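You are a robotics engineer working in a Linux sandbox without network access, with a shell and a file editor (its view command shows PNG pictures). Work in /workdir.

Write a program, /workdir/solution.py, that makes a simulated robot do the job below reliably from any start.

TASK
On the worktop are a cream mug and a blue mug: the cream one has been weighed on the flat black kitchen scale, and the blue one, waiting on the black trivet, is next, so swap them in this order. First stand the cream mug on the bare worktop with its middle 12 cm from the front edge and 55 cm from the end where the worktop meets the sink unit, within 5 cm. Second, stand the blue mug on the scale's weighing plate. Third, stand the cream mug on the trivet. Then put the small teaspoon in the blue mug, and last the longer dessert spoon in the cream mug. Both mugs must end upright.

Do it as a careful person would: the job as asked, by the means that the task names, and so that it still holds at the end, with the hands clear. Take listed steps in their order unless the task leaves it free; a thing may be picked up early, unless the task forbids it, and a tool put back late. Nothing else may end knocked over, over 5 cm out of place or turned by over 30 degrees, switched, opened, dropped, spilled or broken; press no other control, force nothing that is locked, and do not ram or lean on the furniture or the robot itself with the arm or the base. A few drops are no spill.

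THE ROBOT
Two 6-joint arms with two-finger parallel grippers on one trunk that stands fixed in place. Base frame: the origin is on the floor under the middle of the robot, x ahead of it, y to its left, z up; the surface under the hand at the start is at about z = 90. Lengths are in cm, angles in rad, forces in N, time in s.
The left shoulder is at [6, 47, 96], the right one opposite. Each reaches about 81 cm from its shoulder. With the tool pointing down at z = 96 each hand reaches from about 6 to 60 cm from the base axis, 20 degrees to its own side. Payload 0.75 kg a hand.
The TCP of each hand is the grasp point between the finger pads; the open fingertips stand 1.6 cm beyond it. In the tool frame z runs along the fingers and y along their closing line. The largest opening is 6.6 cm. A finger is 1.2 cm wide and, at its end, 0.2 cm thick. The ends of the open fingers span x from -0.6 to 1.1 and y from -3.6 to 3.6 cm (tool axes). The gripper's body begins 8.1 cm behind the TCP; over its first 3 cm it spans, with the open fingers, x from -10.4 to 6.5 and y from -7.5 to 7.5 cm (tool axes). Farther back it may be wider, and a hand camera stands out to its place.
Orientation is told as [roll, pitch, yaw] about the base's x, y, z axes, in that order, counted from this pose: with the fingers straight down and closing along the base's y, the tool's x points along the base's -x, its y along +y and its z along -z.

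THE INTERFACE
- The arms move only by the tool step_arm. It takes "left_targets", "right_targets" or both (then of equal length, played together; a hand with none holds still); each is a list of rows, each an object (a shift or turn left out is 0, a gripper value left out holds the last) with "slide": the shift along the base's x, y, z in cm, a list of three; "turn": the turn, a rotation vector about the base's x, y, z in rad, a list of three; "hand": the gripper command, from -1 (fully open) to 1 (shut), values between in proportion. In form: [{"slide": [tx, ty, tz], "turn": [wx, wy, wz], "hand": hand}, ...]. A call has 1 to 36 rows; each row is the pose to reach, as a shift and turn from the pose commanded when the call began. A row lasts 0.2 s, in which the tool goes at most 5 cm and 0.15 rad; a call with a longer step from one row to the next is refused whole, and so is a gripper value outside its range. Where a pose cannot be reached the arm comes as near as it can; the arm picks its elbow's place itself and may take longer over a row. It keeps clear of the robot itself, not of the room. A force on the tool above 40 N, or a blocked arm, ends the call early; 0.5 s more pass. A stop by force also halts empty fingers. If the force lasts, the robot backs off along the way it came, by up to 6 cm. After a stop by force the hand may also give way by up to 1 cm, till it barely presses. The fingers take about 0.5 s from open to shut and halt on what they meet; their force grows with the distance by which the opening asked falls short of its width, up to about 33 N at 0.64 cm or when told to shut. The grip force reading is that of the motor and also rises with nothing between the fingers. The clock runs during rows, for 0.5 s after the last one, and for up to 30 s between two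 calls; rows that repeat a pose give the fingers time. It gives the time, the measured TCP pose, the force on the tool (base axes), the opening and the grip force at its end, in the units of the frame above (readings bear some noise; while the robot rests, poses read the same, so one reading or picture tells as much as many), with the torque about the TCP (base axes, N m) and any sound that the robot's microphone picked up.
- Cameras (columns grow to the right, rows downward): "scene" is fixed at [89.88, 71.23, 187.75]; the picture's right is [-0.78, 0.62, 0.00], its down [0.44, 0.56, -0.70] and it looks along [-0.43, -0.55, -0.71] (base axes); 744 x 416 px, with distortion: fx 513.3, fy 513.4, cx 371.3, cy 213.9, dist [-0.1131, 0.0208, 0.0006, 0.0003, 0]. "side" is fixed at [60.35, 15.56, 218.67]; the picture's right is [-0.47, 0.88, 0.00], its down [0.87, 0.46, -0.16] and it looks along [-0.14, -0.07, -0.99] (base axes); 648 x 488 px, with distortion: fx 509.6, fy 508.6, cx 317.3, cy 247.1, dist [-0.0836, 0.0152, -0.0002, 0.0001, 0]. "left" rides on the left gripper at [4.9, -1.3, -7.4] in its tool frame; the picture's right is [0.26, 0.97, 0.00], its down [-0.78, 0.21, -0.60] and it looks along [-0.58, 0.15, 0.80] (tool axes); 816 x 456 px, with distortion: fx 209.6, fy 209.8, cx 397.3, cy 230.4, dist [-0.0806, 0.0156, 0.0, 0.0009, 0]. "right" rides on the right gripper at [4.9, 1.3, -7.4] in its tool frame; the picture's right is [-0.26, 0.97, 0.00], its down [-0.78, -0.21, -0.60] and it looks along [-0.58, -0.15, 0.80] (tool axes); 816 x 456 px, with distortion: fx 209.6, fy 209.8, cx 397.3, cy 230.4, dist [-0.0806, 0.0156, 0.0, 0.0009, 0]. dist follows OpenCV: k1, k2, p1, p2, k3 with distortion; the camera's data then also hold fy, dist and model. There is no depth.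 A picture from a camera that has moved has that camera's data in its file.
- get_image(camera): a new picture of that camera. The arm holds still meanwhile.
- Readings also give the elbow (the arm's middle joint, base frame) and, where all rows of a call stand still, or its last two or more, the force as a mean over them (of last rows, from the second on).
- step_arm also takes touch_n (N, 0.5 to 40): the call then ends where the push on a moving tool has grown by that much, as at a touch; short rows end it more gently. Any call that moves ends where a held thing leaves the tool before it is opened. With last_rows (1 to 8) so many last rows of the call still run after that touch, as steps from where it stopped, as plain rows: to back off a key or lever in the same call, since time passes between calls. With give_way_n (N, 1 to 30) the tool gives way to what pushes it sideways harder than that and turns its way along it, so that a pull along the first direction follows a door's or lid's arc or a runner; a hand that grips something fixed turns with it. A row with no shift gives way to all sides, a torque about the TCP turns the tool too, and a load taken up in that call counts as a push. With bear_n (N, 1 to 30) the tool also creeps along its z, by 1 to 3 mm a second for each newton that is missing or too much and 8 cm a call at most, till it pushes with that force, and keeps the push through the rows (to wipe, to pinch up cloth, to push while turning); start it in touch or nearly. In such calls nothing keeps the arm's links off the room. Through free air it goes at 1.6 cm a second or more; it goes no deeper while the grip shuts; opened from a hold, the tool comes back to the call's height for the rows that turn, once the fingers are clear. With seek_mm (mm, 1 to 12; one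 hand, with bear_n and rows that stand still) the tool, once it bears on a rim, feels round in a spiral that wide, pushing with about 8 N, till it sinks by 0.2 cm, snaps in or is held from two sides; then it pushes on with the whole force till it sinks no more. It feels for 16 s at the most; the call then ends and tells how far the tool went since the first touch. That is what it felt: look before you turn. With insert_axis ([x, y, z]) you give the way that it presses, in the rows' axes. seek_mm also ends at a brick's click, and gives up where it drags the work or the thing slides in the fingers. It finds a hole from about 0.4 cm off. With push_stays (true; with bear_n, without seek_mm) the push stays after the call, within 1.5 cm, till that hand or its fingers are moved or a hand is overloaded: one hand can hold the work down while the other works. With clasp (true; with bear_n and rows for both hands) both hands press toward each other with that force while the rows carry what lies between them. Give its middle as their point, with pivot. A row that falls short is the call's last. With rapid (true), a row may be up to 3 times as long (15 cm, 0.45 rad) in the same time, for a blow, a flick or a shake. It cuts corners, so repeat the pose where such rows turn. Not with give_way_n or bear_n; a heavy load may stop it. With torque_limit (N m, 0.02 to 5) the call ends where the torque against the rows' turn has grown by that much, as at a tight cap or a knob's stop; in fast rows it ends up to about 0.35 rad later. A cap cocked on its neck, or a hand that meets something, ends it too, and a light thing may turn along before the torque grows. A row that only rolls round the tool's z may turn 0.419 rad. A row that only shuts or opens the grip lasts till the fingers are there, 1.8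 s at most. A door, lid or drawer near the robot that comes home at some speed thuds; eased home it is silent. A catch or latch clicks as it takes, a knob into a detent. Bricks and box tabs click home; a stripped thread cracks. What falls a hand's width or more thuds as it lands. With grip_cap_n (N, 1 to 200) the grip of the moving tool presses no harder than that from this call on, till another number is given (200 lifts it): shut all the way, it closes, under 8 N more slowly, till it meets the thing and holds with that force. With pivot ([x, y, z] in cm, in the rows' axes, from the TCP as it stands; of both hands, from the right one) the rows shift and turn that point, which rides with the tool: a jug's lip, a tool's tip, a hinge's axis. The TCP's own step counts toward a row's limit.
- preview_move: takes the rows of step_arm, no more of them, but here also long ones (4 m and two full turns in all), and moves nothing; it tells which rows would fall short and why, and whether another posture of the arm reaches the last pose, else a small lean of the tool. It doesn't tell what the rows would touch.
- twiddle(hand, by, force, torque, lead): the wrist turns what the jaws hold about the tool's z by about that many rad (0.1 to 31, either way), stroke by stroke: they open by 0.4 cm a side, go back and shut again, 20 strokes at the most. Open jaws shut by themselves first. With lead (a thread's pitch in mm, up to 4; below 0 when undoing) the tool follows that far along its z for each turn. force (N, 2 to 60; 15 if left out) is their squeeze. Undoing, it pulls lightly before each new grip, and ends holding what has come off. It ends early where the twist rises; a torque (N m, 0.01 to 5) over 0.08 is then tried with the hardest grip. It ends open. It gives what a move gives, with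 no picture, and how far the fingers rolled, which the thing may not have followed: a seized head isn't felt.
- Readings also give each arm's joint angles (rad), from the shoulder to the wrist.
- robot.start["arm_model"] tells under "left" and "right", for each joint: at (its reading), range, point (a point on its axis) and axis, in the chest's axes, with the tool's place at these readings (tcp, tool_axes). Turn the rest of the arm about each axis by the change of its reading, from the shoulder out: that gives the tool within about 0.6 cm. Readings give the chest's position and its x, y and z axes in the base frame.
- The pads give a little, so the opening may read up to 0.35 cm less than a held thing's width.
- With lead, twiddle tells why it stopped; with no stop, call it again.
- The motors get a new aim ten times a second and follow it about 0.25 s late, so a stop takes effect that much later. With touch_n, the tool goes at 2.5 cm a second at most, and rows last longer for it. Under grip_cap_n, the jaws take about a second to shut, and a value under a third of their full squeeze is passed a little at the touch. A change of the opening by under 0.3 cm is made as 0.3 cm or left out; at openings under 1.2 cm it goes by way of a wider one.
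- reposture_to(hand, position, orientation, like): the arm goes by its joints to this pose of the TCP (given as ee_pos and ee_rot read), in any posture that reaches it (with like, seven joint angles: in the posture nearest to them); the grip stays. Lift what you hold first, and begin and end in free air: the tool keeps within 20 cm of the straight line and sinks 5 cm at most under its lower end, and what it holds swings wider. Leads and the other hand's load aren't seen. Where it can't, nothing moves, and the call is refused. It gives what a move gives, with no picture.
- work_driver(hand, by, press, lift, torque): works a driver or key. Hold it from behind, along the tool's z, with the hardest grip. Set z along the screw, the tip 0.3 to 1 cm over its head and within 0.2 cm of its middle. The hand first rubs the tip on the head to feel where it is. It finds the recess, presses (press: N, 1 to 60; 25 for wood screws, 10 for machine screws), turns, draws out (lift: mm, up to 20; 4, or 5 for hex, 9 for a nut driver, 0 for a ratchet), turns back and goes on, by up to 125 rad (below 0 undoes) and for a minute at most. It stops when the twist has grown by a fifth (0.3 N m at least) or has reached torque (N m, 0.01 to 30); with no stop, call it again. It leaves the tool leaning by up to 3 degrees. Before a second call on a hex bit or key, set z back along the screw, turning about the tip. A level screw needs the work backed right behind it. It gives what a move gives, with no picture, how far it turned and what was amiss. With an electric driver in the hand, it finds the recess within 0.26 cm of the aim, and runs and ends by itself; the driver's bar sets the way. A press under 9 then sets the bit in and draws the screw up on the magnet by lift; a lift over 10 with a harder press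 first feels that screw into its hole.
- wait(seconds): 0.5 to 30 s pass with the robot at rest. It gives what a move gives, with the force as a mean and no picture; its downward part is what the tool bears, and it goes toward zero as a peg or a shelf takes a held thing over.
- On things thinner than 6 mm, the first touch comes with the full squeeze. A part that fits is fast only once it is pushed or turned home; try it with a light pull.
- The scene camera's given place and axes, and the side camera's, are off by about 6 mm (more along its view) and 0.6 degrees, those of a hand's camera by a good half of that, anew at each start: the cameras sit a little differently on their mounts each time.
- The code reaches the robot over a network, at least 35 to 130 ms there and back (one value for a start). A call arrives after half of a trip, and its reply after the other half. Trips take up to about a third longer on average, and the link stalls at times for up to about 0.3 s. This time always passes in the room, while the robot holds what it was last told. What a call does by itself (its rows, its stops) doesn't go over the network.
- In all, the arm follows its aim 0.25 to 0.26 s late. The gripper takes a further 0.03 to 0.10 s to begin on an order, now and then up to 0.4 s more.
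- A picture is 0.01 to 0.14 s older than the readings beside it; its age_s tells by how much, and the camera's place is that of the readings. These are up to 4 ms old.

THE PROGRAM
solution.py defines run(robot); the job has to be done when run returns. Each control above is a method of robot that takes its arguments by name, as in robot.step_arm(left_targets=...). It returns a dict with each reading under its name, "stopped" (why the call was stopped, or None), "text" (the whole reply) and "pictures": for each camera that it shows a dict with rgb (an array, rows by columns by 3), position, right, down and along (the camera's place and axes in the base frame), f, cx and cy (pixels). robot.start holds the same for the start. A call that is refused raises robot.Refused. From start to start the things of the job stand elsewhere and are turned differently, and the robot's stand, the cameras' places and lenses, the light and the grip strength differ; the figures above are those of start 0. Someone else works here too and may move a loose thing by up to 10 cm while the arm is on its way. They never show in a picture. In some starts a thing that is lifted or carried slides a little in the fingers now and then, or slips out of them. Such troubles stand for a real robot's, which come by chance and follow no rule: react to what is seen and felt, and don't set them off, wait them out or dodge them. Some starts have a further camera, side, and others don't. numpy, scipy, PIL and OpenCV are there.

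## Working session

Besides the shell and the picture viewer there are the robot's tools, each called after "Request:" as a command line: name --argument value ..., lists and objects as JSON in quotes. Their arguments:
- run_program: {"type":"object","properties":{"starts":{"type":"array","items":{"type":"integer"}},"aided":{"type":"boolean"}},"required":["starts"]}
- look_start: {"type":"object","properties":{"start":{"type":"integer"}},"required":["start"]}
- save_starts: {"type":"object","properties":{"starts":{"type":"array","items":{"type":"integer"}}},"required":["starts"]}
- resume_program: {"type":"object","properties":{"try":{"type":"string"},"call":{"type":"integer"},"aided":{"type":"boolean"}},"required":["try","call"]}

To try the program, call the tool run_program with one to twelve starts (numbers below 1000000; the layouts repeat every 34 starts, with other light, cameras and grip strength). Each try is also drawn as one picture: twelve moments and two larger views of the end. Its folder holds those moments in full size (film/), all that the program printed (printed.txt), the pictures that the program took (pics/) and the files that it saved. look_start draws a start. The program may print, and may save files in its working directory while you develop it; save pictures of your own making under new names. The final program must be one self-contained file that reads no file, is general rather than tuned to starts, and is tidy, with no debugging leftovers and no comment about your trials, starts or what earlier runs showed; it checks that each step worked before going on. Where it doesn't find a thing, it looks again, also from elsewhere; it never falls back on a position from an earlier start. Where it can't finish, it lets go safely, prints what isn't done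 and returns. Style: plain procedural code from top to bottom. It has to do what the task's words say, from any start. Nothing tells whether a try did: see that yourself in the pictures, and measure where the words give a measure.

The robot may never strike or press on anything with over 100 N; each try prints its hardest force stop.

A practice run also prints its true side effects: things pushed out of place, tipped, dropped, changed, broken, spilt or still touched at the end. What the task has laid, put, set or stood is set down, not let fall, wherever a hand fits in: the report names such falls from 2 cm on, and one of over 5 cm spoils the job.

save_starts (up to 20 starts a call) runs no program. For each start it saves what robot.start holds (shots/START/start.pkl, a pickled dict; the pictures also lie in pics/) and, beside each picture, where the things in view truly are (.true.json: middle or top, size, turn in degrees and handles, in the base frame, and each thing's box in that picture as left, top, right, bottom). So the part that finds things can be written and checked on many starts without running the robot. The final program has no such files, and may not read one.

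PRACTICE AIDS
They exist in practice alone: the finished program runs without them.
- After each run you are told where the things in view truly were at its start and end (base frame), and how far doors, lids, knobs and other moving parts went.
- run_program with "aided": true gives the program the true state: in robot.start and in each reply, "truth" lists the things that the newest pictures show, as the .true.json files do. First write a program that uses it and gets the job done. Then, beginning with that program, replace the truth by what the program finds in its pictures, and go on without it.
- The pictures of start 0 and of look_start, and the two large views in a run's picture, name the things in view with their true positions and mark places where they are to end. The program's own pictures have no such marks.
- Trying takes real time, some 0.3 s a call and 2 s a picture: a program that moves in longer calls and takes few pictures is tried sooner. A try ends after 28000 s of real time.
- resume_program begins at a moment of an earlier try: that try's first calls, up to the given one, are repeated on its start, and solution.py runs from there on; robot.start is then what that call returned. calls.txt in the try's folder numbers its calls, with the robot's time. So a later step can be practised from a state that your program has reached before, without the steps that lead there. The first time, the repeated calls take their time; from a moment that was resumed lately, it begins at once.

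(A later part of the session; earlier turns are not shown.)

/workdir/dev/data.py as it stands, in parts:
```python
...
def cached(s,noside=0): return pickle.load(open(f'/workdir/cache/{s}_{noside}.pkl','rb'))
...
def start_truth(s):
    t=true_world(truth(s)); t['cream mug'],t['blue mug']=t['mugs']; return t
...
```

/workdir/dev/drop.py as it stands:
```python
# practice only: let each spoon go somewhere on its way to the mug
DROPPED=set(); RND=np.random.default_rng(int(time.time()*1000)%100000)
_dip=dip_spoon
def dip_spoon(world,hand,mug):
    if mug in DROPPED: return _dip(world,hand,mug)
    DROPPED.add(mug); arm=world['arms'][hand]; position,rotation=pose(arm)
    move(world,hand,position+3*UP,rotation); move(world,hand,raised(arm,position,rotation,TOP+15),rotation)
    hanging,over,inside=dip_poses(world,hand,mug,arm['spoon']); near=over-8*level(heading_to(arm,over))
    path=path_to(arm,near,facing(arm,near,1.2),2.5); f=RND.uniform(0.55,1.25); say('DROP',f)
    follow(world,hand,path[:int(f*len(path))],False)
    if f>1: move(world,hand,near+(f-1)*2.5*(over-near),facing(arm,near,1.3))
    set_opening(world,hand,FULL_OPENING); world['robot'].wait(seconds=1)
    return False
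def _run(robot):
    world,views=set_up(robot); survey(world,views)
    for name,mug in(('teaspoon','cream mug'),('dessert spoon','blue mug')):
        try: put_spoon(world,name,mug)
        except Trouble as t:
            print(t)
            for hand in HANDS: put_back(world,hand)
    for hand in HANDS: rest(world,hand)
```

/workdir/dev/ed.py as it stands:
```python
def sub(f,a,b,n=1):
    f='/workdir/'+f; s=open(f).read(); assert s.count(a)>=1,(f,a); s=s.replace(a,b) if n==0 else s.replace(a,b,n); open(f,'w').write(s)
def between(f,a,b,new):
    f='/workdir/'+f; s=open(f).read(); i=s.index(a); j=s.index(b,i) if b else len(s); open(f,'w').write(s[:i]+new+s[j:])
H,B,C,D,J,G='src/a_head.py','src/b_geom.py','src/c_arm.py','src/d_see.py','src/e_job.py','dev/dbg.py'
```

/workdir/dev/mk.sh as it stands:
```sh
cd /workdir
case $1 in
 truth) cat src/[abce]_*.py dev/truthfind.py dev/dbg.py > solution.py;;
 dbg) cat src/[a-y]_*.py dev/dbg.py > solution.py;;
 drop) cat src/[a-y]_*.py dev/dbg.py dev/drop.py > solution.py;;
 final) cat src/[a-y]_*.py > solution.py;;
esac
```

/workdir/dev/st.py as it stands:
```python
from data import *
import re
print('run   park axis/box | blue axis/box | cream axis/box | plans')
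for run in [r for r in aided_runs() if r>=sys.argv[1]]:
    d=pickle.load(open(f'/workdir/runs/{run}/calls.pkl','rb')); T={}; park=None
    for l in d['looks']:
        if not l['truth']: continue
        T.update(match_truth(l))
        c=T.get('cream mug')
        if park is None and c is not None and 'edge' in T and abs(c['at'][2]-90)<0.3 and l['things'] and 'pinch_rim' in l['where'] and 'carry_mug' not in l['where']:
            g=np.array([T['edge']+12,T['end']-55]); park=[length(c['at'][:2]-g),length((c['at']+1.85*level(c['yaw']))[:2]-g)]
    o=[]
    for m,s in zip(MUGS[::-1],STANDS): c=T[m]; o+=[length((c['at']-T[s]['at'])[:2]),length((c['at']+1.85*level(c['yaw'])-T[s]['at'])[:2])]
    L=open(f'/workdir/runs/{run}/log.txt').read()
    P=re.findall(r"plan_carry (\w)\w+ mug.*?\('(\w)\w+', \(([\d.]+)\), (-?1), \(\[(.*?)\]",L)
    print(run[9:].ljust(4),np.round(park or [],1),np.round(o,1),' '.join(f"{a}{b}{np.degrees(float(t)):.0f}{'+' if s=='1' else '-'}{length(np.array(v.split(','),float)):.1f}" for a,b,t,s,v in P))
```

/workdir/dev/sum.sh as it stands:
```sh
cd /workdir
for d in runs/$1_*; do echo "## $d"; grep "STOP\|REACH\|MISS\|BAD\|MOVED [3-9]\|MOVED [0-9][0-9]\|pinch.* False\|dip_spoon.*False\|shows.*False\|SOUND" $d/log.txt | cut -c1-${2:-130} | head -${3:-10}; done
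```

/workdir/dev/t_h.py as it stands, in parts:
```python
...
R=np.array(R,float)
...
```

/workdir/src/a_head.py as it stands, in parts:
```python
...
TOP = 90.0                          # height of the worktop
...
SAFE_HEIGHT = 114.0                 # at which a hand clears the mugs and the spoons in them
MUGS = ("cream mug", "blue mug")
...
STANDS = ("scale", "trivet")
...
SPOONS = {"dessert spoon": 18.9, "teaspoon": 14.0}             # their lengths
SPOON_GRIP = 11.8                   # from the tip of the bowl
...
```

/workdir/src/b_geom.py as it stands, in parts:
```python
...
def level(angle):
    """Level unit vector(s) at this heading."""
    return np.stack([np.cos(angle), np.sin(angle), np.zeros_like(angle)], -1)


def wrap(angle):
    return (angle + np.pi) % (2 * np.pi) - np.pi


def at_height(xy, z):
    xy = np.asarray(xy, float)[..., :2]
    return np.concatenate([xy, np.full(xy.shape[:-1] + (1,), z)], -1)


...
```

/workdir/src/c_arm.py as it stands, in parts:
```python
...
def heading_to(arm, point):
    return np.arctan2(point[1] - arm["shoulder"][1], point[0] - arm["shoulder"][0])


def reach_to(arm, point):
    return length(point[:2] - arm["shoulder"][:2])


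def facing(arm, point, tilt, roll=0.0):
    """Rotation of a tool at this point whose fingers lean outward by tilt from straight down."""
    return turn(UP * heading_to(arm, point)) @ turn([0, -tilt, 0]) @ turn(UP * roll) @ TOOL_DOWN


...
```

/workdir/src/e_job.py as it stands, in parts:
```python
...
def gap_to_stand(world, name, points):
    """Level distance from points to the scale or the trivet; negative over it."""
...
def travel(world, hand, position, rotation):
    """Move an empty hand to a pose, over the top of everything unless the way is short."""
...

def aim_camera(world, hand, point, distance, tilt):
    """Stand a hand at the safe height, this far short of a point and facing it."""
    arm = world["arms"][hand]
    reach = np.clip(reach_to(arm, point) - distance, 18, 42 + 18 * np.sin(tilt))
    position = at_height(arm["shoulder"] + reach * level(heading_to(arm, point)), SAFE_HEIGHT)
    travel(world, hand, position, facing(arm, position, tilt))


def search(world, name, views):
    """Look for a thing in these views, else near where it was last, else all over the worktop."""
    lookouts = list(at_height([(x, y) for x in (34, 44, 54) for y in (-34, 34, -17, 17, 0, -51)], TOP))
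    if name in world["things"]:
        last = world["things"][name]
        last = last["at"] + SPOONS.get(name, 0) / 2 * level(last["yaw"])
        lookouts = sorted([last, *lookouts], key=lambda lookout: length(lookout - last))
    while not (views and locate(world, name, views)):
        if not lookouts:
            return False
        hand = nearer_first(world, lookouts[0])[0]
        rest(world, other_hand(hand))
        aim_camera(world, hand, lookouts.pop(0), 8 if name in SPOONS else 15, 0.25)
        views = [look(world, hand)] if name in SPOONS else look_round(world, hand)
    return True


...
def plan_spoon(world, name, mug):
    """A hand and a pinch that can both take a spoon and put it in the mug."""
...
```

```bash
cd /workdir/dev && cat > tmp_e.py <<'E'
from ed import *
between(J,'def aim_camera(','def search(','''def aim_camera(world, hand, point, distance, tilt):
    """Stand a hand at the safe height, this far short of a point and facing it. Near the shoulder it tilts less."""
    arm = world["arms"][hand]
    wanted = reach_to(arm, point) - distance
    reach = np.clip(wanted, 18, 42 + 18 * np.sin(tilt))
    position = at_height(arm["shoulder"] + reach * level(heading_to(arm, point)), SAFE_HEIGHT)
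    travel(world, hand, position, facing(arm, position, tilt - max(reach - wanted, 0) / 33))


''')
sub(J,'''    lookouts = list(at_height([(x, y) for x in (34, 44, 54) for y in (-34, 34, -17, 17, 0, -51)], TOP))
''','''    lookouts = [at_height([world.get("edge", 26) + x, y], TOP)
                for x in (13, 6, 20, 28) for y in (-34, 34, -17, 17, 0, -51)]
''')
E
python tmp_e.py
cat > t_plan.py <<'E'
from data import *
import sys
from multiprocessing import Pool
def one(s):
    rng=np.random.default_rng(s); w,V=cached(s); T=start_truth(s); out=[]
    for anyyaw in (0,1):
      for k in range(8):
        name=list(SPOONS)[k%2]; mug=MUGS[k%2]; L=SPOONS[name]
        th={n:dict(T[n]) for n in STANDS}; th['blue mug']=dict(at=T['scale']['at']+np.r_[rng.uniform(-2,2,2),0],yaw=T['blue mug']['yaw']); th['cream mug']=dict(at=T['trivet']['at']+np.r_[rng.uniform(-2,2,2),0],yaw=T['cream mug']['yaw'])
        w['things']=th; w['edge'],w['end']=T['edge'],T['end']
        while 1:
            mid0=T[name]['at']+L/2*level(T[name]['yaw'])
            mid=mid0+rng.uniform(3,10)*level(rng.uniform(0,6.28))
            if anyyaw: mid=mid0+rng.uniform(0,0.8)*(at_height(th[mug]['at'],TOP)-mid0)+rng.uniform(0,6)*level(rng.uniform(0,6.28))
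            yaw=T[name]['yaw']+(rng.uniform(-3.14,3.14) if anyyaw else rng.normal(0,0.3))
            sp=dict(at=mid-L/2*level(yaw),yaw=yaw); P=sp['at']+np.outer(np.linspace(0,L,20),level(yaw)); half=np.where(np.arange(20)<6,0.1*L,0.5)
            if P[:,0].min()>T['edge'] and min((gap_to_stand(w,n,P)-half).min() for n in STANDS)>0.3: break
        th[name]=sp; g=sp['at']+SPOON_GRIP*level(yaw); gap=min(gap_to_stand(w,n,g) for n in STANDS)
        try: h,p,R=plan_spoon(w,name,mug); ok=1
        except Trouble: ok=0
        out.append([s,anyyaw,k%2,ok,mid[0]-T['edge'],mid[1],np.degrees(wrap(yaw)),gap,T['edge']])
    return out
if __name__=='__main__':
    with Pool(2) as p: R=np.array(sum(p.map(one,range(34)),[]))
    for a in (0,1):
        X=R[R[:,1]==a]; print(a,'fail',(X[:,3]==0).mean(),'gap<2.3',(X[:,7]<2.3).mean()); print(X[X[:,3]==0][:14])
E
time python t_plan.py; grep -h "^      T" ../runs/0{1[0-9],2[0-2]}*/log.txt | wc -l
```

```text
0 fail 0.0 gap<2.3 0.007352941176470588
[]
1 fail 0.007352941176470588 gap<2.3 0.0625
[[ 23.     1.     0.     0.    25.03 -19.18  -1.03   1.74  22.  ]
 [ 26.     1.     0.     0.    26.12 -17.6   -2.51   1.61  22.  ]]
2570
real	0m5.958s
user	0m10.461s
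sys	0m0.297s
```

```bash
cd /workdir && sh dev/mk.sh dbg && python -c "import ast;ast.parse(open('solution.py').read())"
```

```text
(no output)
```

Request:
run_program --starts '[128,265,130,131,132,133,134,135,136,137,138,139]' --aided true

```text
start 128: the program ran to its end; ended at 258 s after 149 calls; force stops 0; side effects: none; picture: runs/024_start128/film.png
truly, at the start (base frame, cm): mug middle [49.8, 9.1, 96.5], turned -90.0 degrees; clear worktop end top [55.0, 24.0, 90.0], turned -90.0 degrees; mug middle [50.0, -8.9, 96.5], turned -90.0 degrees; kitchen scale pan top [49.8, 10.9, 91.8], turned -90.0 degrees; trivet top [50.0, -7.1, 91.8], turned -90.0 degrees; teaspoon middle [28.0, 22.6, 90.7], turned -139.0 degrees; spoon middle [32.4, -27.4, 90.9], turned 22.0 degrees; kitchen scale tare button middle [39.4, 5.4, 91.9], slid to -0.0 (shut 0.0, open 0.2); kitchen scale middle [48.0, 10.9, 90.9], turned -90.0 degrees; new carbon filter middle [63.0, -55.0, 90.3], its own corners [[45.1, -29.0, 90.4], [45.2, -81.2, 90.4], [80.9, -81.2, 90.4], [81.0, -28.9, 90.4]], 100% lying open; top drawer unit drawer middle [45.7, -57.7, 77.8], slid to 0.0 (shut 0.0, open 47.5); new grease filter middle [63.0, -55.0, 90.1], its own corners [[45.1, -29.0, 90.1], [45.2, -81.2, 90.1], [80.9, -81.2, 90.1], [80.9, -28.9, 90.1]], 100% lying open; trivet middle [50.0, -7.1, 90.9], turned -90.0 degrees
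truly, at the end (base frame, cm): mug middle [49.7, -8.2, 96.5], turned -120.0 degrees; clear worktop end top [55.0, 24.0, 90.0], turned -90.0 degrees; mug middle [48.9, 7.4, 96.5], turned -77.0 degrees; kitchen scale pan top [49.8, 10.9, 91.8], turned -90.0 degrees; trivet top [50.0, -7.1, 91.8], turned -90.0 degrees; teaspoon middle [50.4, 7.8, 99.0], turned 135.0 degrees; spoon middle [52.8, -5.0, 100.0], turned -138.0 degrees; new carbon filter middle [63.0, -55.0, 90.3], its own corners [[45.1, -29.0, 90.4], [45.2, -81.2, 90.4], [80.9, -81.2, 90.4], [81.0, -28.9, 90.4]], 100% lying open; new grease filter middle [63.0, -55.0, 90.1], its own corners [[45.1, -29.0, 90.1], [45.2, -81.2, 90.1], [80.9, -81.2, 90.1], [80.9, -28.9, 90.1]], 100% lying open; top drawer unit drawer middle [45.7, -57.7, 77.8], slid to 0.0 (shut 0.0, open 47.5)
truly, parts that move: kitchen scale tare button slides from 0 (shut) to 2 (open) mm: -0 at the start, -0 to -0 on the way, -0 at the end; top drawer unit drawer slides from 0 (shut) to 475 (open) mm: 0 at the start, 0 to 0 on the way, 0 at the end

start 265: the program ran to its end; ended at 299 s after 172 calls; force stops 0; side effects: none; picture: runs/024_start265/film.png
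truly, at the start (base frame, cm): mug middle [49.8, 3.9, 96.5], turned -90.0 degrees; clear worktop end top [55.0, 24.0, 90.0], turned -90.0 degrees; mug middle [50.0, -14.1, 96.5], turned -90.0 degrees; kitchen scale pan top [49.8, 5.7, 91.8], turned -90.0 degrees; trivet top [50.0, -12.3, 91.8], turned -90.0 degrees; teaspoon middle [33.2, 20.0, 90.7], turned -19.0 degrees; spoon middle [32.1, -27.0, 90.9], turned 70.0 degrees; new carbon filter middle [63.0, -55.0, 90.3], its own corners [[45.1, -29.0, 90.4], [45.2, -81.2, 90.4], [80.9, -81.2, 90.4], [81.0, -28.9, 90.4]], 100% lying open; top drawer unit drawer middle [45.7, -57.7, 77.8], slid to 0.0 (shut 0.0, open 47.5); new grease filter middle [63.0, -55.0, 90.1], its own corners [[45.1, -29.0, 90.1], [45.2, -81.2, 90.1], [80.9, -81.2, 90.1], [80.9, -28.9, 90.1]], 100% lying open
truly, at the end (base frame, cm): mug middle [50.4, -12.7, 96.5], turned -114.0 degrees; clear worktop end top [55.0, 24.0, 90.0], turned -90.0 degrees; mug middle [49.5, 2.9, 96.5], turned -76.0 degrees; kitchen scale pan top [49.8, 5.7, 91.8], turned -90.0 degrees; trivet top [50.0, -12.3, 91.8], turned -90.0 degrees; teaspoon middle [50.8, 3.0, 99.0], turned 132.0 degrees; spoon middle [53.2, -9.4, 100.0], turned -141.0 degrees; new carbon filter middle [63.0, -55.0, 90.3], its own corners [[45.1, -29.0, 90.4], [45.2, -81.2, 90.4], [80.9, -81.2, 90.4], [81.0, -28.9, 90.4]], 100% lying open; new grease filter middle [63.0, -55.0, 90.1], its own corners [[45.1, -29.0, 90.1], [45.2, -81.2, 90.1], [80.9, -81.2, 90.1], [80.9, -28.9, 90.1]], 100% lying open; top drawer unit drawer middle [45.7, -57.7, 77.8], slid to 0.0 (shut 0.0, open 47.5)
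truly, parts that move: top drawer unit drawer slides from 0 (shut) to 475 (open) mm: 0 at the start, 0 to 0 on the way, 0 at the end; kitchen scale tare button slides from 0 (shut) to 2 (open) mm: -0 at the start, -0 to -0 on the way, -0 at the end

start 130: the program ran to its end; ended at 264 s after 151 calls; force stops 0; side effects: none; picture: runs/024_start130/film.png
truly, at the start (base frame, cm): mug middle [49.8, -1.0, 96.5], turned -90.0 degrees; clear worktop end top [55.0, 14.0, 90.0], turned -90.0 degrees; mug middle [50.0, -19.0, 96.5], turned -90.0 degrees; kitchen scale pan top [49.8, 0.8, 91.8], turned -90.0 degrees; trivet top [50.0, -17.2, 91.8], turned -90.0 degrees; teaspoon middle [31.7, 23.2, 90.7], turned -123.0 degrees; spoon middle [28.6, -34.2, 90.9], turned 77.0 degrees; kitchen scale tare button middle [39.4, -4.7, 91.9], slid to -0.0 (shut 0.0, open 0.2); trivet middle [50.0, -17.2, 90.9], turned -90.0 degrees; kitchen scale middle [48.0, 0.8, 90.9], turned -90.0 degrees
truly, at the end (base frame, cm): mug middle [50.5, -18.8, 96.5], turned -93.0 degrees; clear worktop end top [55.0, 14.0, 90.0], turned -90.0 degrees; mug middle [50.4, -0.5, 96.5], turned -77.0 degrees; kitchen scale pan top [49.8, 0.8, 91.8], turned -90.0 degrees; trivet top [50.0, -17.2, 91.8], turned -90.0 degrees; teaspoon middle [51.4, -0.6, 99.0], turned 129.0 degrees; spoon middle [52.9, -15.6, 100.1], turned -145.0 degrees; trivet middle [50.0, -17.2, 90.9], turned -90.0 degrees; new carbon filter middle [63.0, -65.0, 90.3], its own corners [[45.1, -39.0, 90.4], [45.2, -91.2, 90.4], [80.9, -91.2, 90.4], [81.0, -38.9, 90.4]], 100% lying open; new grease filter middle [63.0, -65.0, 90.1], its own corners [[45.1, -39.0, 90.1], [45.2, -91.2, 90.1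], [80.9, -91.2, 90.1], [80.9, -38.9, 90.1]], 100% lying open
truly, parts that move: kitchen scale tare button slides from 0 (shut) to 2 (open) mm: -0 at the start, -0 to -0 on the way, -0 at the end

start 131: the program ran to its end; ended at 248 s after 153 calls; force stops 0; side effects: none; picture: runs/024_start131/film.png
truly, at the start (base frame, cm): mug middle [49.8, 4.2, 96.5], turned -90.0 degrees; clear worktop end top [55.0, 24.0, 90.0], turned -90.0 degrees; mug middle [50.0, -13.8, 96.5], turned -90.0 degrees; kitchen scale pan top [49.8, 6.0, 91.8], turned -90.0 degrees; trivet top [50.0, -12.0, 91.8], turned -90.0 degrees; teaspoon middle [39.6, 22.7, 90.7], turned -2.0 degrees; spoon middle [27.6, -27.9, 90.9], turned -131.0 degrees; new carbon filter middle [63.0, -55.0, 90.3], its own corners [[45.1, -29.0, 90.4], [45.2, -81.2, 90.4], [80.9, -81.2, 90.4], [81.0, -28.9, 90.4]], 100% lying open; top drawer unit drawer middle [45.7, -57.7, 77.8], slid to 0.0 (shut 0.0, open 47.5); new grease filter middle [63.0, -55.0, 90.1], its own corners [[45.1, -29.0, 90.1], [45.2, -81.2, 90.1], [80.9, -81.2, 90.1], [80.9, -28.9, 90.1]], 100% lying open
truly, at the end (base frame, cm): mug middle [49.8, -13.2, 96.5], turned -134.0 degrees; clear worktop end top [55.0, 24.0, 90.0], turned -90.0 degrees; mug middle [48.9, 2.8, 96.5], turned -76.0 degrees; kitchen scale pan top [49.8, 6.0, 91.8], turned -90.0 degrees; trivet top [50.0, -12.0, 91.8], turned -90.0 degrees; teaspoon middle [50.1, 2.4, 99.2], turned 139.0 degrees; spoon middle [53.0, -10.1, 100.1], turned -140.0 degrees; new carbon filter middle [63.0, -55.0, 90.3], its own corners [[45.1, -29.0, 90.4], [45.2, -81.2, 90.4], [80.9, -81.2, 90.4], [81.0, -28.9, 90.4]], 100% lying open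; new grease filter middle [63.0, -55.0, 90.1], its own corners [[45.1, -29.0, 90.1], [45.2, -81.2, 90.1], [80.9, -81.2, 90.1], [80.9, -28.9, 90.1]], 100% lying open; top drawer unit drawer middle [45.7, -57.7, 77.8], slid to 0.0 (shut 0.0, open 47.5)
truly, parts that move: top drawer unit drawer slides from 0 (shut) to 475 (open) mm: 0 at the start, 0 to 0 on the way, 0 at the end; kitchen scale tare button slides from 0 (shut) to 2 (open) mm: -0 at the start, -0 to -0 on the way, -0 at the end; left pan cupboard door turns from 0 (shut) to 94 (open) degrees: 0 at the start, 0 to 0 on the way, 0 at the end

start 132: the program ran to its end; ended at 252 s after 145 calls; force stops 0; side effects: none; picture: runs/024_start132/film.png
truly, at the start (base frame, cm): mug middle [54.8, -5.8, 96.5], turned -90.0 degrees; clear worktop end top [60.0, 9.0, 90.0], turned -90.0 degrees; mug middle [55.0, -23.8, 96.5], turned -90.0 degrees; kitchen scale pan top [54.8, -4.0, 91.8], turned -90.0 degrees; trivet top [55.0, -22.0, 91.8], turned -90.0 degrees; teaspoon middle [33.4, 4.0, 90.7], turned 178.0 degrees; spoon middle [32.2, -34.2, 90.9], turned 72.0 degrees; kitchen scale tare button middle [44.4, -9.5, 91.9], slid to -0.0 (shut 0.0, open 0.2); trivet middle [55.0, -22.0, 90.9], turned -90.0 degrees; kitchen scale middle [53.0, -4.0, 90.9], turned -90.0 degrees
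truly, at the end (base frame, cm): mug middle [55.1, -23.7, 96.5], turned -98.0 degrees; clear worktop end top [60.0, 9.0, 90.0], turned -90.0 degrees; mug middle [54.9, -5.9, 96.5], turned -77.0 degrees; kitchen scale pan top [54.8, -4.0, 91.8], turned -90.0 degrees; trivet top [55.0, -22.0, 91.8], turned -90.0 degrees; teaspoon middle [56.1, -5.9, 99.0], turned 128.0 degrees; spoon middle [57.7, -20.7, 100.0], turned -151.0 degrees; trivet middle [55.0, -22.0, 90.9], turned -90.0 degrees
truly, parts that move: kitchen scale tare button slides from 0 (shut) to 2 (open) mm: -0 at the start, -0 to -0 on the way, -0 at the end; top drawer unit drawer slides from 0 (shut) to 475 (open) mm: 0 at the start, 0 to 0 on the way, 0 at the end

start 133: the program ran to its end; ended at 252 s after 148 calls; force stops 0; side effects: none; picture: runs/024_start133/film.png
truly, at the start (base frame, cm): mug middle [49.8, -4.8, 96.5], turned -90.0 degrees; clear worktop end top [55.0, 14.0, 90.0], turned -90.0 degrees; mug middle [50.0, -22.8, 96.5], turned -90.0 degrees; kitchen scale pan top [49.8, -3.0, 91.8], turned -90.0 degrees; trivet top [50.0, -21.0, 91.8], turned -90.0 degrees; teaspoon middle [26.5, 11.5, 90.7], turned 110.0 degrees; spoon middle [27.6, -23.6, 90.9], turned 89.0 degrees; kitchen scale tare button middle [39.4, -8.5, 91.9], slid to -0.0 (shut 0.0, open 0.2); trivet middle [50.0, -21.0, 90.9], turned -90.0 degrees; kitchen scale middle [48.0, -3.0, 90.9], turned -90.0 degrees
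truly, at the end (base frame, cm): mug middle [50.5, -22.4, 96.5], turned -88.0 degrees; clear worktop end top [55.0, 14.0, 90.0], turned -90.0 degrees; mug middle [51.7, -3.5, 96.5], turned -65.0 degrees; kitchen scale pan top [49.8, -3.0, 91.8], turned -90.0 degrees; trivet top [50.0, -21.0, 91.8], turned -90.0 degrees; teaspoon middle [52.6, -3.3, 98.9], turned 137.0 degrees; spoon middle [52.5, -18.9, 100.0], turned -144.0 degrees; trivet middle [50.0, -21.0, 90.9], turned -90.0 degrees; new carbon filter middle [63.0, -65.0, 90.3], its own corners [[45.1, -39.0, 90.4], [45.2, -91.2, 90.4], [80.9, -91.2, 90.4], [81.0, -38.9, 90.4]], 100% lying open; new grease filter middle [63.0, -65.0, 90.1], its own corners [[45.1, -39.0, 90.1], [45.2, -91.2, 90.1], [80.9, -91.2, 90.1], [80.9, -38.9, 90.1]], 100% lying open
truly, parts that move: kitchen scale tare button slides from 0 (shut) to 2 (open) mm: -0 at the start, -0 to -0 on the way, -0 at the end

start 134: the program ran to its end; ended at 297 s after 176 calls; force stops 0; side effects: none; picture: runs/024_start134/film.png
truly, at the start (base frame, cm): mug middle [54.8, 8.8, 96.5], turned -90.0 degrees; clear worktop end top [60.0, 29.0, 90.0], turned -90.0 degrees; mug middle [55.0, -9.2, 96.5], turned -90.0 degrees; kitchen scale pan top [54.8, 10.6, 91.8], turned -90.0 degrees; trivet top [55.0, -7.4, 91.8], turned -90.0 degrees; teaspoon middle [37.6, 25.4, 90.7], turned -167.0 degrees; spoon middle [35.7, -29.4, 90.9], turned -106.0 degrees; top drawer unit drawer middle [50.7, -52.7, 77.8], slid to 0.0 (shut 0.0, open 47.5)
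truly, at the end (base frame, cm): mug middle [55.9, -6.8, 96.5], turned -83.0 degrees; clear worktop end top [60.0, 29.0, 90.0], turned -90.0 degrees; mug middle [56.5, 9.4, 96.5], turned -34.0 degrees; kitchen scale pan top [54.8, 10.6, 91.8], turned -90.0 degrees; trivet top [55.0, -7.4, 91.8], turned -90.0 degrees; teaspoon middle [56.7, 8.6, 99.0], turned 143.0 degrees; spoon middle [57.7, -3.2, 100.0], turned -141.0 degrees; top drawer unit drawer middle [50.7, -52.7, 77.8], slid to 0.0 (shut 0.0, open 47.5); new carbon filter middle [68.0, -50.0, 90.3], its own corners [[50.1, -24.0, 90.4], [50.2, -76.2, 90.4], [85.9, -76.2, 90.4], [86.0, -23.9, 90.4]], 100% lying open; new grease filter middle [68.0, -50.0, 90.1], its own corners [[50.1, -24.0, 90.1], [50.2, -76.2, 90.1], [85.9, -76.2, 90.1], [85.9, -23.9, 90.1]], 100% lying open
truly, parts that move: top drawer unit drawer slides from 0 (shut) to 475 (open) mm: 0 at the start, 0 to 0 on the way, 0 at the end; kitchen scale tare button slides from 0 (shut) to 2 (open) mm: -0 at the start, -0 to -0 on the way, -0 at the end

start 135: the program ran to its end; ended at 287 s after 162 calls; force stops 0; side effects: none; picture: runs/024_start135/film.png
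truly, at the start (base frame, cm): mug middle [49.8, -7.5, 96.5], turned -90.0 degrees; clear worktop end top [55.0, 9.0, 90.0], turned -90.0 degrees; mug middle [50.0, -25.5, 96.5], turned -90.0 degrees; kitchen scale pan top [49.8, -5.7, 91.8], turned -90.0 degrees; trivet top [50.0, -23.7, 91.8], turned -90.0 degrees; teaspoon middle [29.3, 13.0, 90.7], turned -35.0 degrees; spoon middle [25.4, -43.5, 90.9], turned -92.0 degrees; kitchen scale tare button middle [39.4, -11.2, 91.9], slid to -0.0 (shut 0.0, open 0.2); trivet middle [50.0, -23.7, 90.9], turned -90.0 degrees; kitchen scale middle [48.0, -5.7, 90.9], turned -90.0 degrees
truly, at the end (base frame, cm): mug middle [50.1, -25.2, 96.5], turned -96.0 degrees; clear worktop end top [55.0, 9.0, 90.0], turned -90.0 degrees; mug middle [51.1, -6.6, 96.5], turned -64.0 degrees; kitchen scale pan top [49.8, -5.7, 91.8], turned -90.0 degrees; trivet top [50.0, -23.7, 91.8], turned -90.0 degrees; teaspoon middle [52.1, -6.5, 99.0], turned 132.0 degrees; spoon middle [52.6, -22.1, 100.0], turned -150.0 degrees; trivet middle [50.0, -23.7, 90.9], turned -90.0 degrees; kitchen scale tare button middle [39.4, -11.2, 91.9], slid to -0.0 (shut 0.0, open 0.2)
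truly, parts that move: kitchen scale tare button slides from 0 (shut) to 2 (open) mm: -0 at the start, -0 to -0 on the way, -0 at the end; top drawer unit drawer slides from 0 (shut) to 475 (open) mm: 0 at the start, 0 to 0 on the way, 0 at the end

start 136: the program ran to its end; ended at 243 s after 146 calls; force stops 0; side effects: none; picture: runs/024_start136/film.png
truly, at the start (base frame, cm): mug middle [49.8, 9.3, 96.5], turned -90.0 degrees; clear worktop end top [55.0, 24.0, 90.0], turned -90.0 degrees; mug middle [50.0, -8.7, 96.5], turned -90.0 degrees; kitchen scale pan top [49.8, 11.1, 91.8], turned -90.0 degrees; trivet top [50.0, -6.9, 91.8], turned -90.0 degrees; teaspoon middle [28.8, 25.0, 90.7], turned 156.0 degrees; spoon middle [29.9, -18.7, 90.9], turned 174.0 degrees; kitchen scale tare button middle [39.4, 5.6, 91.9], slid to -0.0 (shut 0.0, open 0.2); kitchen scale middle [48.0, 11.1, 90.9], turned -90.0 degrees; new carbon filter middle [63.0, -55.0, 90.3], its own corners [[45.1, -29.0, 90.4], [45.2, -81.2, 90.4], [80.9, -81.2, 90.4], [81.0, -28.9, 90.4]], 100% lying open; top drawer unit drawer middle [45.7, -57.7, 77.8], slid to 0.0 (shut 0.0, open 47.5); new grease filter middle [63.0, -55.0, 90.1], its own corners [[45.1, -29.0, 90.1], [45.2, -81.2, 90.1], [80.9, -81.2, 90.1], [80.9, -28.9, 90.1]], 100% lying open; trivet middle [50.0, -6.9, 90.9], turned -90.0 degrees
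truly, at the end (base frame, cm): mug middle [50.1, -7.6, 96.5], turned -120.0 degrees; clear worktop end top [55.0, 24.0, 90.0], turned -90.0 degrees; mug middle [51.1, 9.0, 96.5], turned -83.0 degrees; kitchen scale pan top [49.8, 11.1, 91.8], turned -90.0 degrees; trivet top [50.0, -6.9, 91.8], turned -90.0 degrees; teaspoon middle [52.8, 9.2, 99.1], turned 139.0 degrees; spoon middle [53.1, -4.4, 100.0], turned -138.0 degrees; new carbon filter middle [63.0, -55.0, 90.3], its own corners [[45.1, -29.0, 90.4], [45.2, -81.2, 90.4], [80.9, -81.2, 90.4], [81.0, -28.9, 90.4]], 100% lying open; new grease filter middle [63.0, -55.0, 90.1], its own corners [[45.1, -29.0, 90.1], [45.2, -81.2, 90.1], [80.9, -81.2, 90.1], [80.9, -28.9, 90.1]], 100% lying open; top drawer unit drawer middle [45.7, -57.7, 77.8], slid to 0.0 (shut 0.0, open 47.5)
truly, parts that move: kitchen scale tare button slides from 0 (shut) to 2 (open) mm: -0 at the start, -0 to -0 on the way, -0 at the end; top drawer unit drawer slides from 0 (shut) to 475 (open) mm: 0 at the start, 0 to 0 on the way, 0 at the end; right pan cupboard door turns from 0 (shut) to 94 (open) degrees: 0 at the start, 0 to 0 on the way, 0 at the end

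start 137: the program ran to its end; ended at 247 s after 150 calls; force stops 0; side effects: none; picture: runs/024_start137/film.png
truly, at the start (base frame, cm): mug middle [49.8, 5.3, 96.5], turned -90.0 degrees; clear worktop end top [55.0, 24.0, 90.0], turned -90.0 degrees; mug middle [50.0, -12.7, 96.5], turned -90.0 degrees; kitchen scale pan top [49.8, 7.1, 91.8], turned -90.0 degrees; trivet top [50.0, -10.9, 91.8], turned -90.0 degrees; teaspoon middle [27.0, 21.6, 90.7], turned 73.0 degrees; spoon middle [28.1, -17.9, 90.9], turned -111.0 degrees; kitchen scale tare button middle [39.4, 1.6, 91.9], slid to -0.0 (shut 0.0, open 0.2); kitchen scale middle [48.0, 7.1, 90.9], turned -90.0 degrees; new carbon filter middle [63.0, -55.0, 90.3], its own corners [[45.1, -29.0, 90.4], [45.2, -81.2, 90.4], [80.9, -81.2, 90.4], [81.0, -28.9, 90.4]], 100% lying open; top drawer unit drawer middle [45.7, -57.7, 77.8], slid to 0.0 (shut 0.0, open 47.5); new grease filter middle [63.0, -55.0, 90.1], its own corners [[45.1, -29.0, 90.1], [45.2, -81.2, 90.1], [80.9, -81.2, 90.1], [80.9, -28.9, 90.1]], 100% lying open
truly, at the end (base frame, cm): mug middle [49.7, -11.6, 96.5], turned -136.0 degrees; clear worktop end top [55.0, 24.0, 90.0], turned -90.0 degrees; mug middle [49.2, 4.7, 96.5], turned -74.0 degrees; kitchen scale pan top [49.8, 7.1, 91.8], turned -90.0 degrees; trivet top [50.0, -10.9, 91.8], turned -90.0 degrees; teaspoon middle [50.5, 4.4, 99.2], turned 135.0 degrees; spoon middle [53.2, -8.8, 100.1], turned -140.0 degrees; new carbon filter middle [63.0, -55.0, 90.3], its own corners [[45.1, -29.0, 90.4], [45.2, -81.2, 90.4], [80.9, -81.2, 90.4], [81.0, -28.9, 90.4]], 100% lying open; new grease filter middle [63.0, -55.0, 90.1], its own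 corners [[45.1, -29.0, 90.1], [45.2, -81.2, 90.1], [80.9, -81.2, 90.1], [80.9, -28.9, 90.1]], 100% lying open; top drawer unit drawer middle [45.7, -57.7, 77.8], slid to 0.0 (shut 0.0, open 47.5)
truly, parts that move: kitchen scale tare button slides from 0 (shut) to 2 (open) mm: -0 at the start, -0 to -0 on the way, -0 at the end; top drawer unit drawer slides from 0 (shut) to 475 (open) mm: 0 at the start, 0 to 0 on the way, 0 at the end

start 138: the program ran to its end; ended at 261 s after 162 calls; force stops 0; side effects: none; picture: runs/024_start138/film.png
truly, at the start (base frame, cm): mug middle [54.8, -1.6, 96.5], turned -90.0 degrees; clear worktop end top [60.0, 4.0, 90.0], turned -90.0 degrees; mug middle [55.0, -19.6, 96.5], turned -90.0 degrees; kitchen scale pan top [54.8, 0.2, 91.8], turned -90.0 degrees; trivet top [55.0, -17.8, 91.8], turned -90.0 degrees; teaspoon middle [31.9, 21.0, 90.7], turned 132.0 degrees; spoon middle [34.3, -38.4, 90.9], turned 27.0 degrees; kitchen scale tare button middle [44.4, -5.3, 91.9], slid to -0.0 (shut 0.0, open 0.2); trivet middle [55.0, -17.8, 90.9], turned -90.0 degrees; kitchen scale middle [53.0, 0.2, 90.9], turned -90.0 degrees
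truly, at the end (base frame, cm): mug middle [55.7, -19.8, 96.5], turned -96.0 degrees; clear worktop end top [60.0, 4.0, 90.0], turned -90.0 degrees; mug middle [53.7, -2.4, 96.5], turned -81.0 degrees; kitchen scale pan top [54.8, 0.2, 91.8], turned -90.0 degrees; trivet top [55.0, -17.8, 91.8], turned -90.0 degrees; teaspoon middle [55.4, -2.2, 99.1], turned 130.0 degrees; spoon middle [58.2, -16.7, 100.1], turned -143.0 degrees; trivet middle [55.0, -17.8, 90.9], turned -90.0 degrees
truly, parts that move: kitchen scale tare button slides from 0 (shut) to 2 (open) mm: -0 at the start, -0 to -0 on the way, -0 at the end; left pan cupboard door turns from 0 (shut) to 94 (open) degrees: 0 at the start, 0 to 0 on the way, 0 at the end

start 139: the program ran to its end; ended at 245 s after 147 calls; force stops 0; side effects: none; picture: runs/024_start139/film.png
truly, at the start (base frame, cm): mug middle [54.8, 2.6, 96.5], turned -90.0 degrees; clear worktop end top [60.0, 9.0, 90.0], turned -90.0 degrees; mug middle [55.0, -15.4, 96.5], turned -90.0 degrees; kitchen scale pan top [54.8, 4.4, 91.8], turned -90.0 degrees; teaspoon middle [39.3, 21.4, 90.7], turned -87.0 degrees; spoon middle [35.5, -28.5, 90.9], turned -134.0 degrees; kitchen scale tare button middle [44.4, -1.1, 91.9], slid to -0.0 (shut 0.0, open 0.2); trivet middle [55.0, -13.6, 90.9], turned -90.0 degrees
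truly, at the end (base frame, cm): mug middle [54.4, -15.0, 96.5], turned -123.0 degrees; clear worktop end top [60.0, 9.0, 90.0], turned -90.0 degrees; mug middle [53.1, 0.8, 96.5], turned -76.0 degrees; kitchen scale pan top [54.8, 4.4, 91.8], turned -90.0 degrees; trivet top [55.0, -13.6, 91.8], turned -90.0 degrees; teaspoon middle [54.4, 0.5, 99.1], turned 134.0 degrees; spoon middle [57.6, -11.9, 100.1], turned -146.0 degrees
truly, parts that move: kitchen scale tare button slides from 0 (shut) to 2 (open) mm: -0 at the start, -0 to -0 on the way, -0 at the end
```

```bash
cd /workdir && sh dev/sum.sh 024 140 8; cd dev; python st.py 024 | tail -30
```

```text
## runs/024_start128
## runs/024_start130
## runs/024_start131
## runs/024_start132
## runs/024_start133
## runs/024_start134
## runs/024_start135
 -> pinch_handle left teaspoon False cpu 30
 loc #99 teaspoon ok l [ 1.24  1.   13.77] at [39.2  4.2 90. ] 144 MOVED 6.5 err [-0.2  0.1  0.4] -1 0.5s
## runs/024_start136
## runs/024_start137
## runs/024_start138
 -> pinch_handle left teaspoon False cpu 29
 loc #100 teaspoon ok l [ 1.17  0.67 14.12] at [32.1 31.9 90. ] -44 MOVED 7.5 err [-0.1  0.1  0. ] -1 0.4s
## runs/024_start139
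## runs/024_start265
   STOP 129 stopped in row 20 (right hand): the held thing left the tool; the commanded pose is now the measured one
 -> dip_spoon right cream mug False cpu 34
 loc #139 dessert spoon ok r [ 1.2   1.   19.27] at [ 34.7 -21.7  90. ] -79 MOVED 3.7 err [0.2 0.2 0. ] -1 0.4s
run   park axis/box | blue axis/box | cream axis/box | plans
128  [2.2 2.7] [2.1 3.6 0.8 1.1] cl16+0.0 br49+3.4 cr22+0.0
130  [2.  1.5] [0.5 1.4 0.6 1.7] cr37+0.0 br37+0.0 cr16+0.0
131  [2.8 3.2] [1.9 3.3 1.1 1.2] cl28+0.0 br46+2.9 cr19-0.0
132  [2.8 2.2] [0.3 1.9 0.4 1.7] cr40+0.0 br37+1.1 cr16+0.0
133  [2.8 1.5] [1.6 2.  0.6 1.5] cr31+0.0 br31+0.0 cr16+0.0
134  [2.3 3.2] [0.2 2.1 2.5 1.1] cl31+0.0 br34+26.7 bl31+0.0 cr37+0.0
135  [2.2 1.5] [0.9 1.6 0.4 1.5] cr25+0.0 br25+0.0 cr16+0.0
136  [2.3 2.8] [1.1 2.5 1.4 0.7] cl16+0.0 bl52+0.0 cr25+0.0
137  [1.8 2.9] [1.3 2.5 1.2 0.8] cl22+0.0 br43+2.3 cr16-0.0
138  [1.1 1. ] [1.6 2.8 0.9 2.1] cr46+0.0 br43+2.3 cr19+0.0
139  [0.4 1.5] [2.8 4.  0.4 1.5] cl40+0.0 br49+3.4 cr25+0.0
265  [2.8 3.2] [1.3 2.8 1.7 0.6] cl25+0.0 br43+2.3 cr19+0.0
```

```bash
cd /workdir && cp -r src src_bak4 && sed -i 's#final) cat src/\[a-y\]_\*.py > solution.py#final) cat src/[a-y]_*.py | grep -v DBG.append > solution.py#' dev/mk.sh && sh dev/mk.sh final && awk 'length>120{print NR": "length": "$0}' solution.py; cat > dev/lint.py <<'E'
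import ast,re,builtins,symtable
s=open('/workdir/solution.py').read(); t=ast.parse(s)
loads=[n.id for n in ast.walk(t) if isinstance(n,ast.Name) and isinstance(n.ctx,ast.Load)]
top=set()
for n in t.body:
    if isinstance(n,(ast.FunctionDef,ast.ClassDef)): top.add(n.name)
    elif isinstance(n,ast.Assign): top|={x.id for y in n.targets for x in ast.walk(y) if isinstance(x,ast.Name)}
    elif isinstance(n,(ast.Import,ast.ImportFrom)): top|={a.asname or a.name for a in n.names}
print('unused top',[n for n in top if n not in loads])
def walk(tb):
    for sy in tb.get_symbols():
        if sy.is_global() and sy.is_referenced() and sy.get_name() not in top and not hasattr(builtins,sy.get_name()): print('undefined',tb.get_name(),sy.get_name())
        if tb.get_type()=='function' and sy.is_local() and sy.get_name() in top: print('shadow',tb.get_name(),sy.get_name())
    for c in tb.get_children(): walk(c)
walk(symtable.symtable(s,'s','exec'))
for f in ast.walk(t):
    if isinstance(f,ast.FunctionDef):
        L={n.id for n in ast.walk(f) if isinstance(n,ast.Name) and isinstance(n.ctx,ast.Load)}
        S={n.id for n in ast.walk(f) if isinstance(n,ast.Name) and isinstance(n.ctx,ast.Store)}|{a.arg for a in f.args.args}
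        if S-L-{'_'}: print('unused local',f.name,S-L-{'_'})
print([k for k in set(re.findall(r'"([a-z ]+)"',s)) if s.count('"'+k+'"')==1])
print(len(s.splitlines()),'lines')
E
python dev/lint.py
```

```text
30: 122:                     [4.9, 0, -8.3, 2.8], [-7.6, 0, -10.5, 3.2], [-11, 0, -13.5, 3.6], [-3, 0, -10, 2.6], [0, 0, -15, 3.5],
810: 122:         [-ones, MUG_RADIUS * ones, rise], [ones, MUG_RADIUS * ones, rise], [sweep, (MUG_RADIUS - 0.1) * ones, 0.2 * ones],
856: 122:         in_front = [length(things[other]["at"] - view["position"]) < length(feet[0] - view["position"]) for view in views]
976: 122:         sharp *= (seen * sample(view["free"], project(view, points))).min(-1) * (((on - left) * (on - right)).sum(-1) > 0)
1253: 121:         if middle[0] > world["edge"] + 5 and min(gap_to_mugs(world, balls + [*foot, 0], name) for foot in feet) > needed:
unused top ['run']
shadow speckle_matches search
shadow speckle_matches step
shadow register search
shadow chain step
['turn', 'text', 'the place on the worktop is not free', 'left', 'fy', 'down', 'point', 'cy', 'putting the dessert spoon in the cream mug', 'standing the blue mug on the scale', 'cx', 'force', 'chest position', 'standing the cream mug on the worktop', 'standing the cream mug on the trivet', 'checking that the mugs still stand right', 'along', 'slide', 'finding the things', 'putting the teaspoon in the blue mug', 'axis', 'ij']
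1475 lines
```

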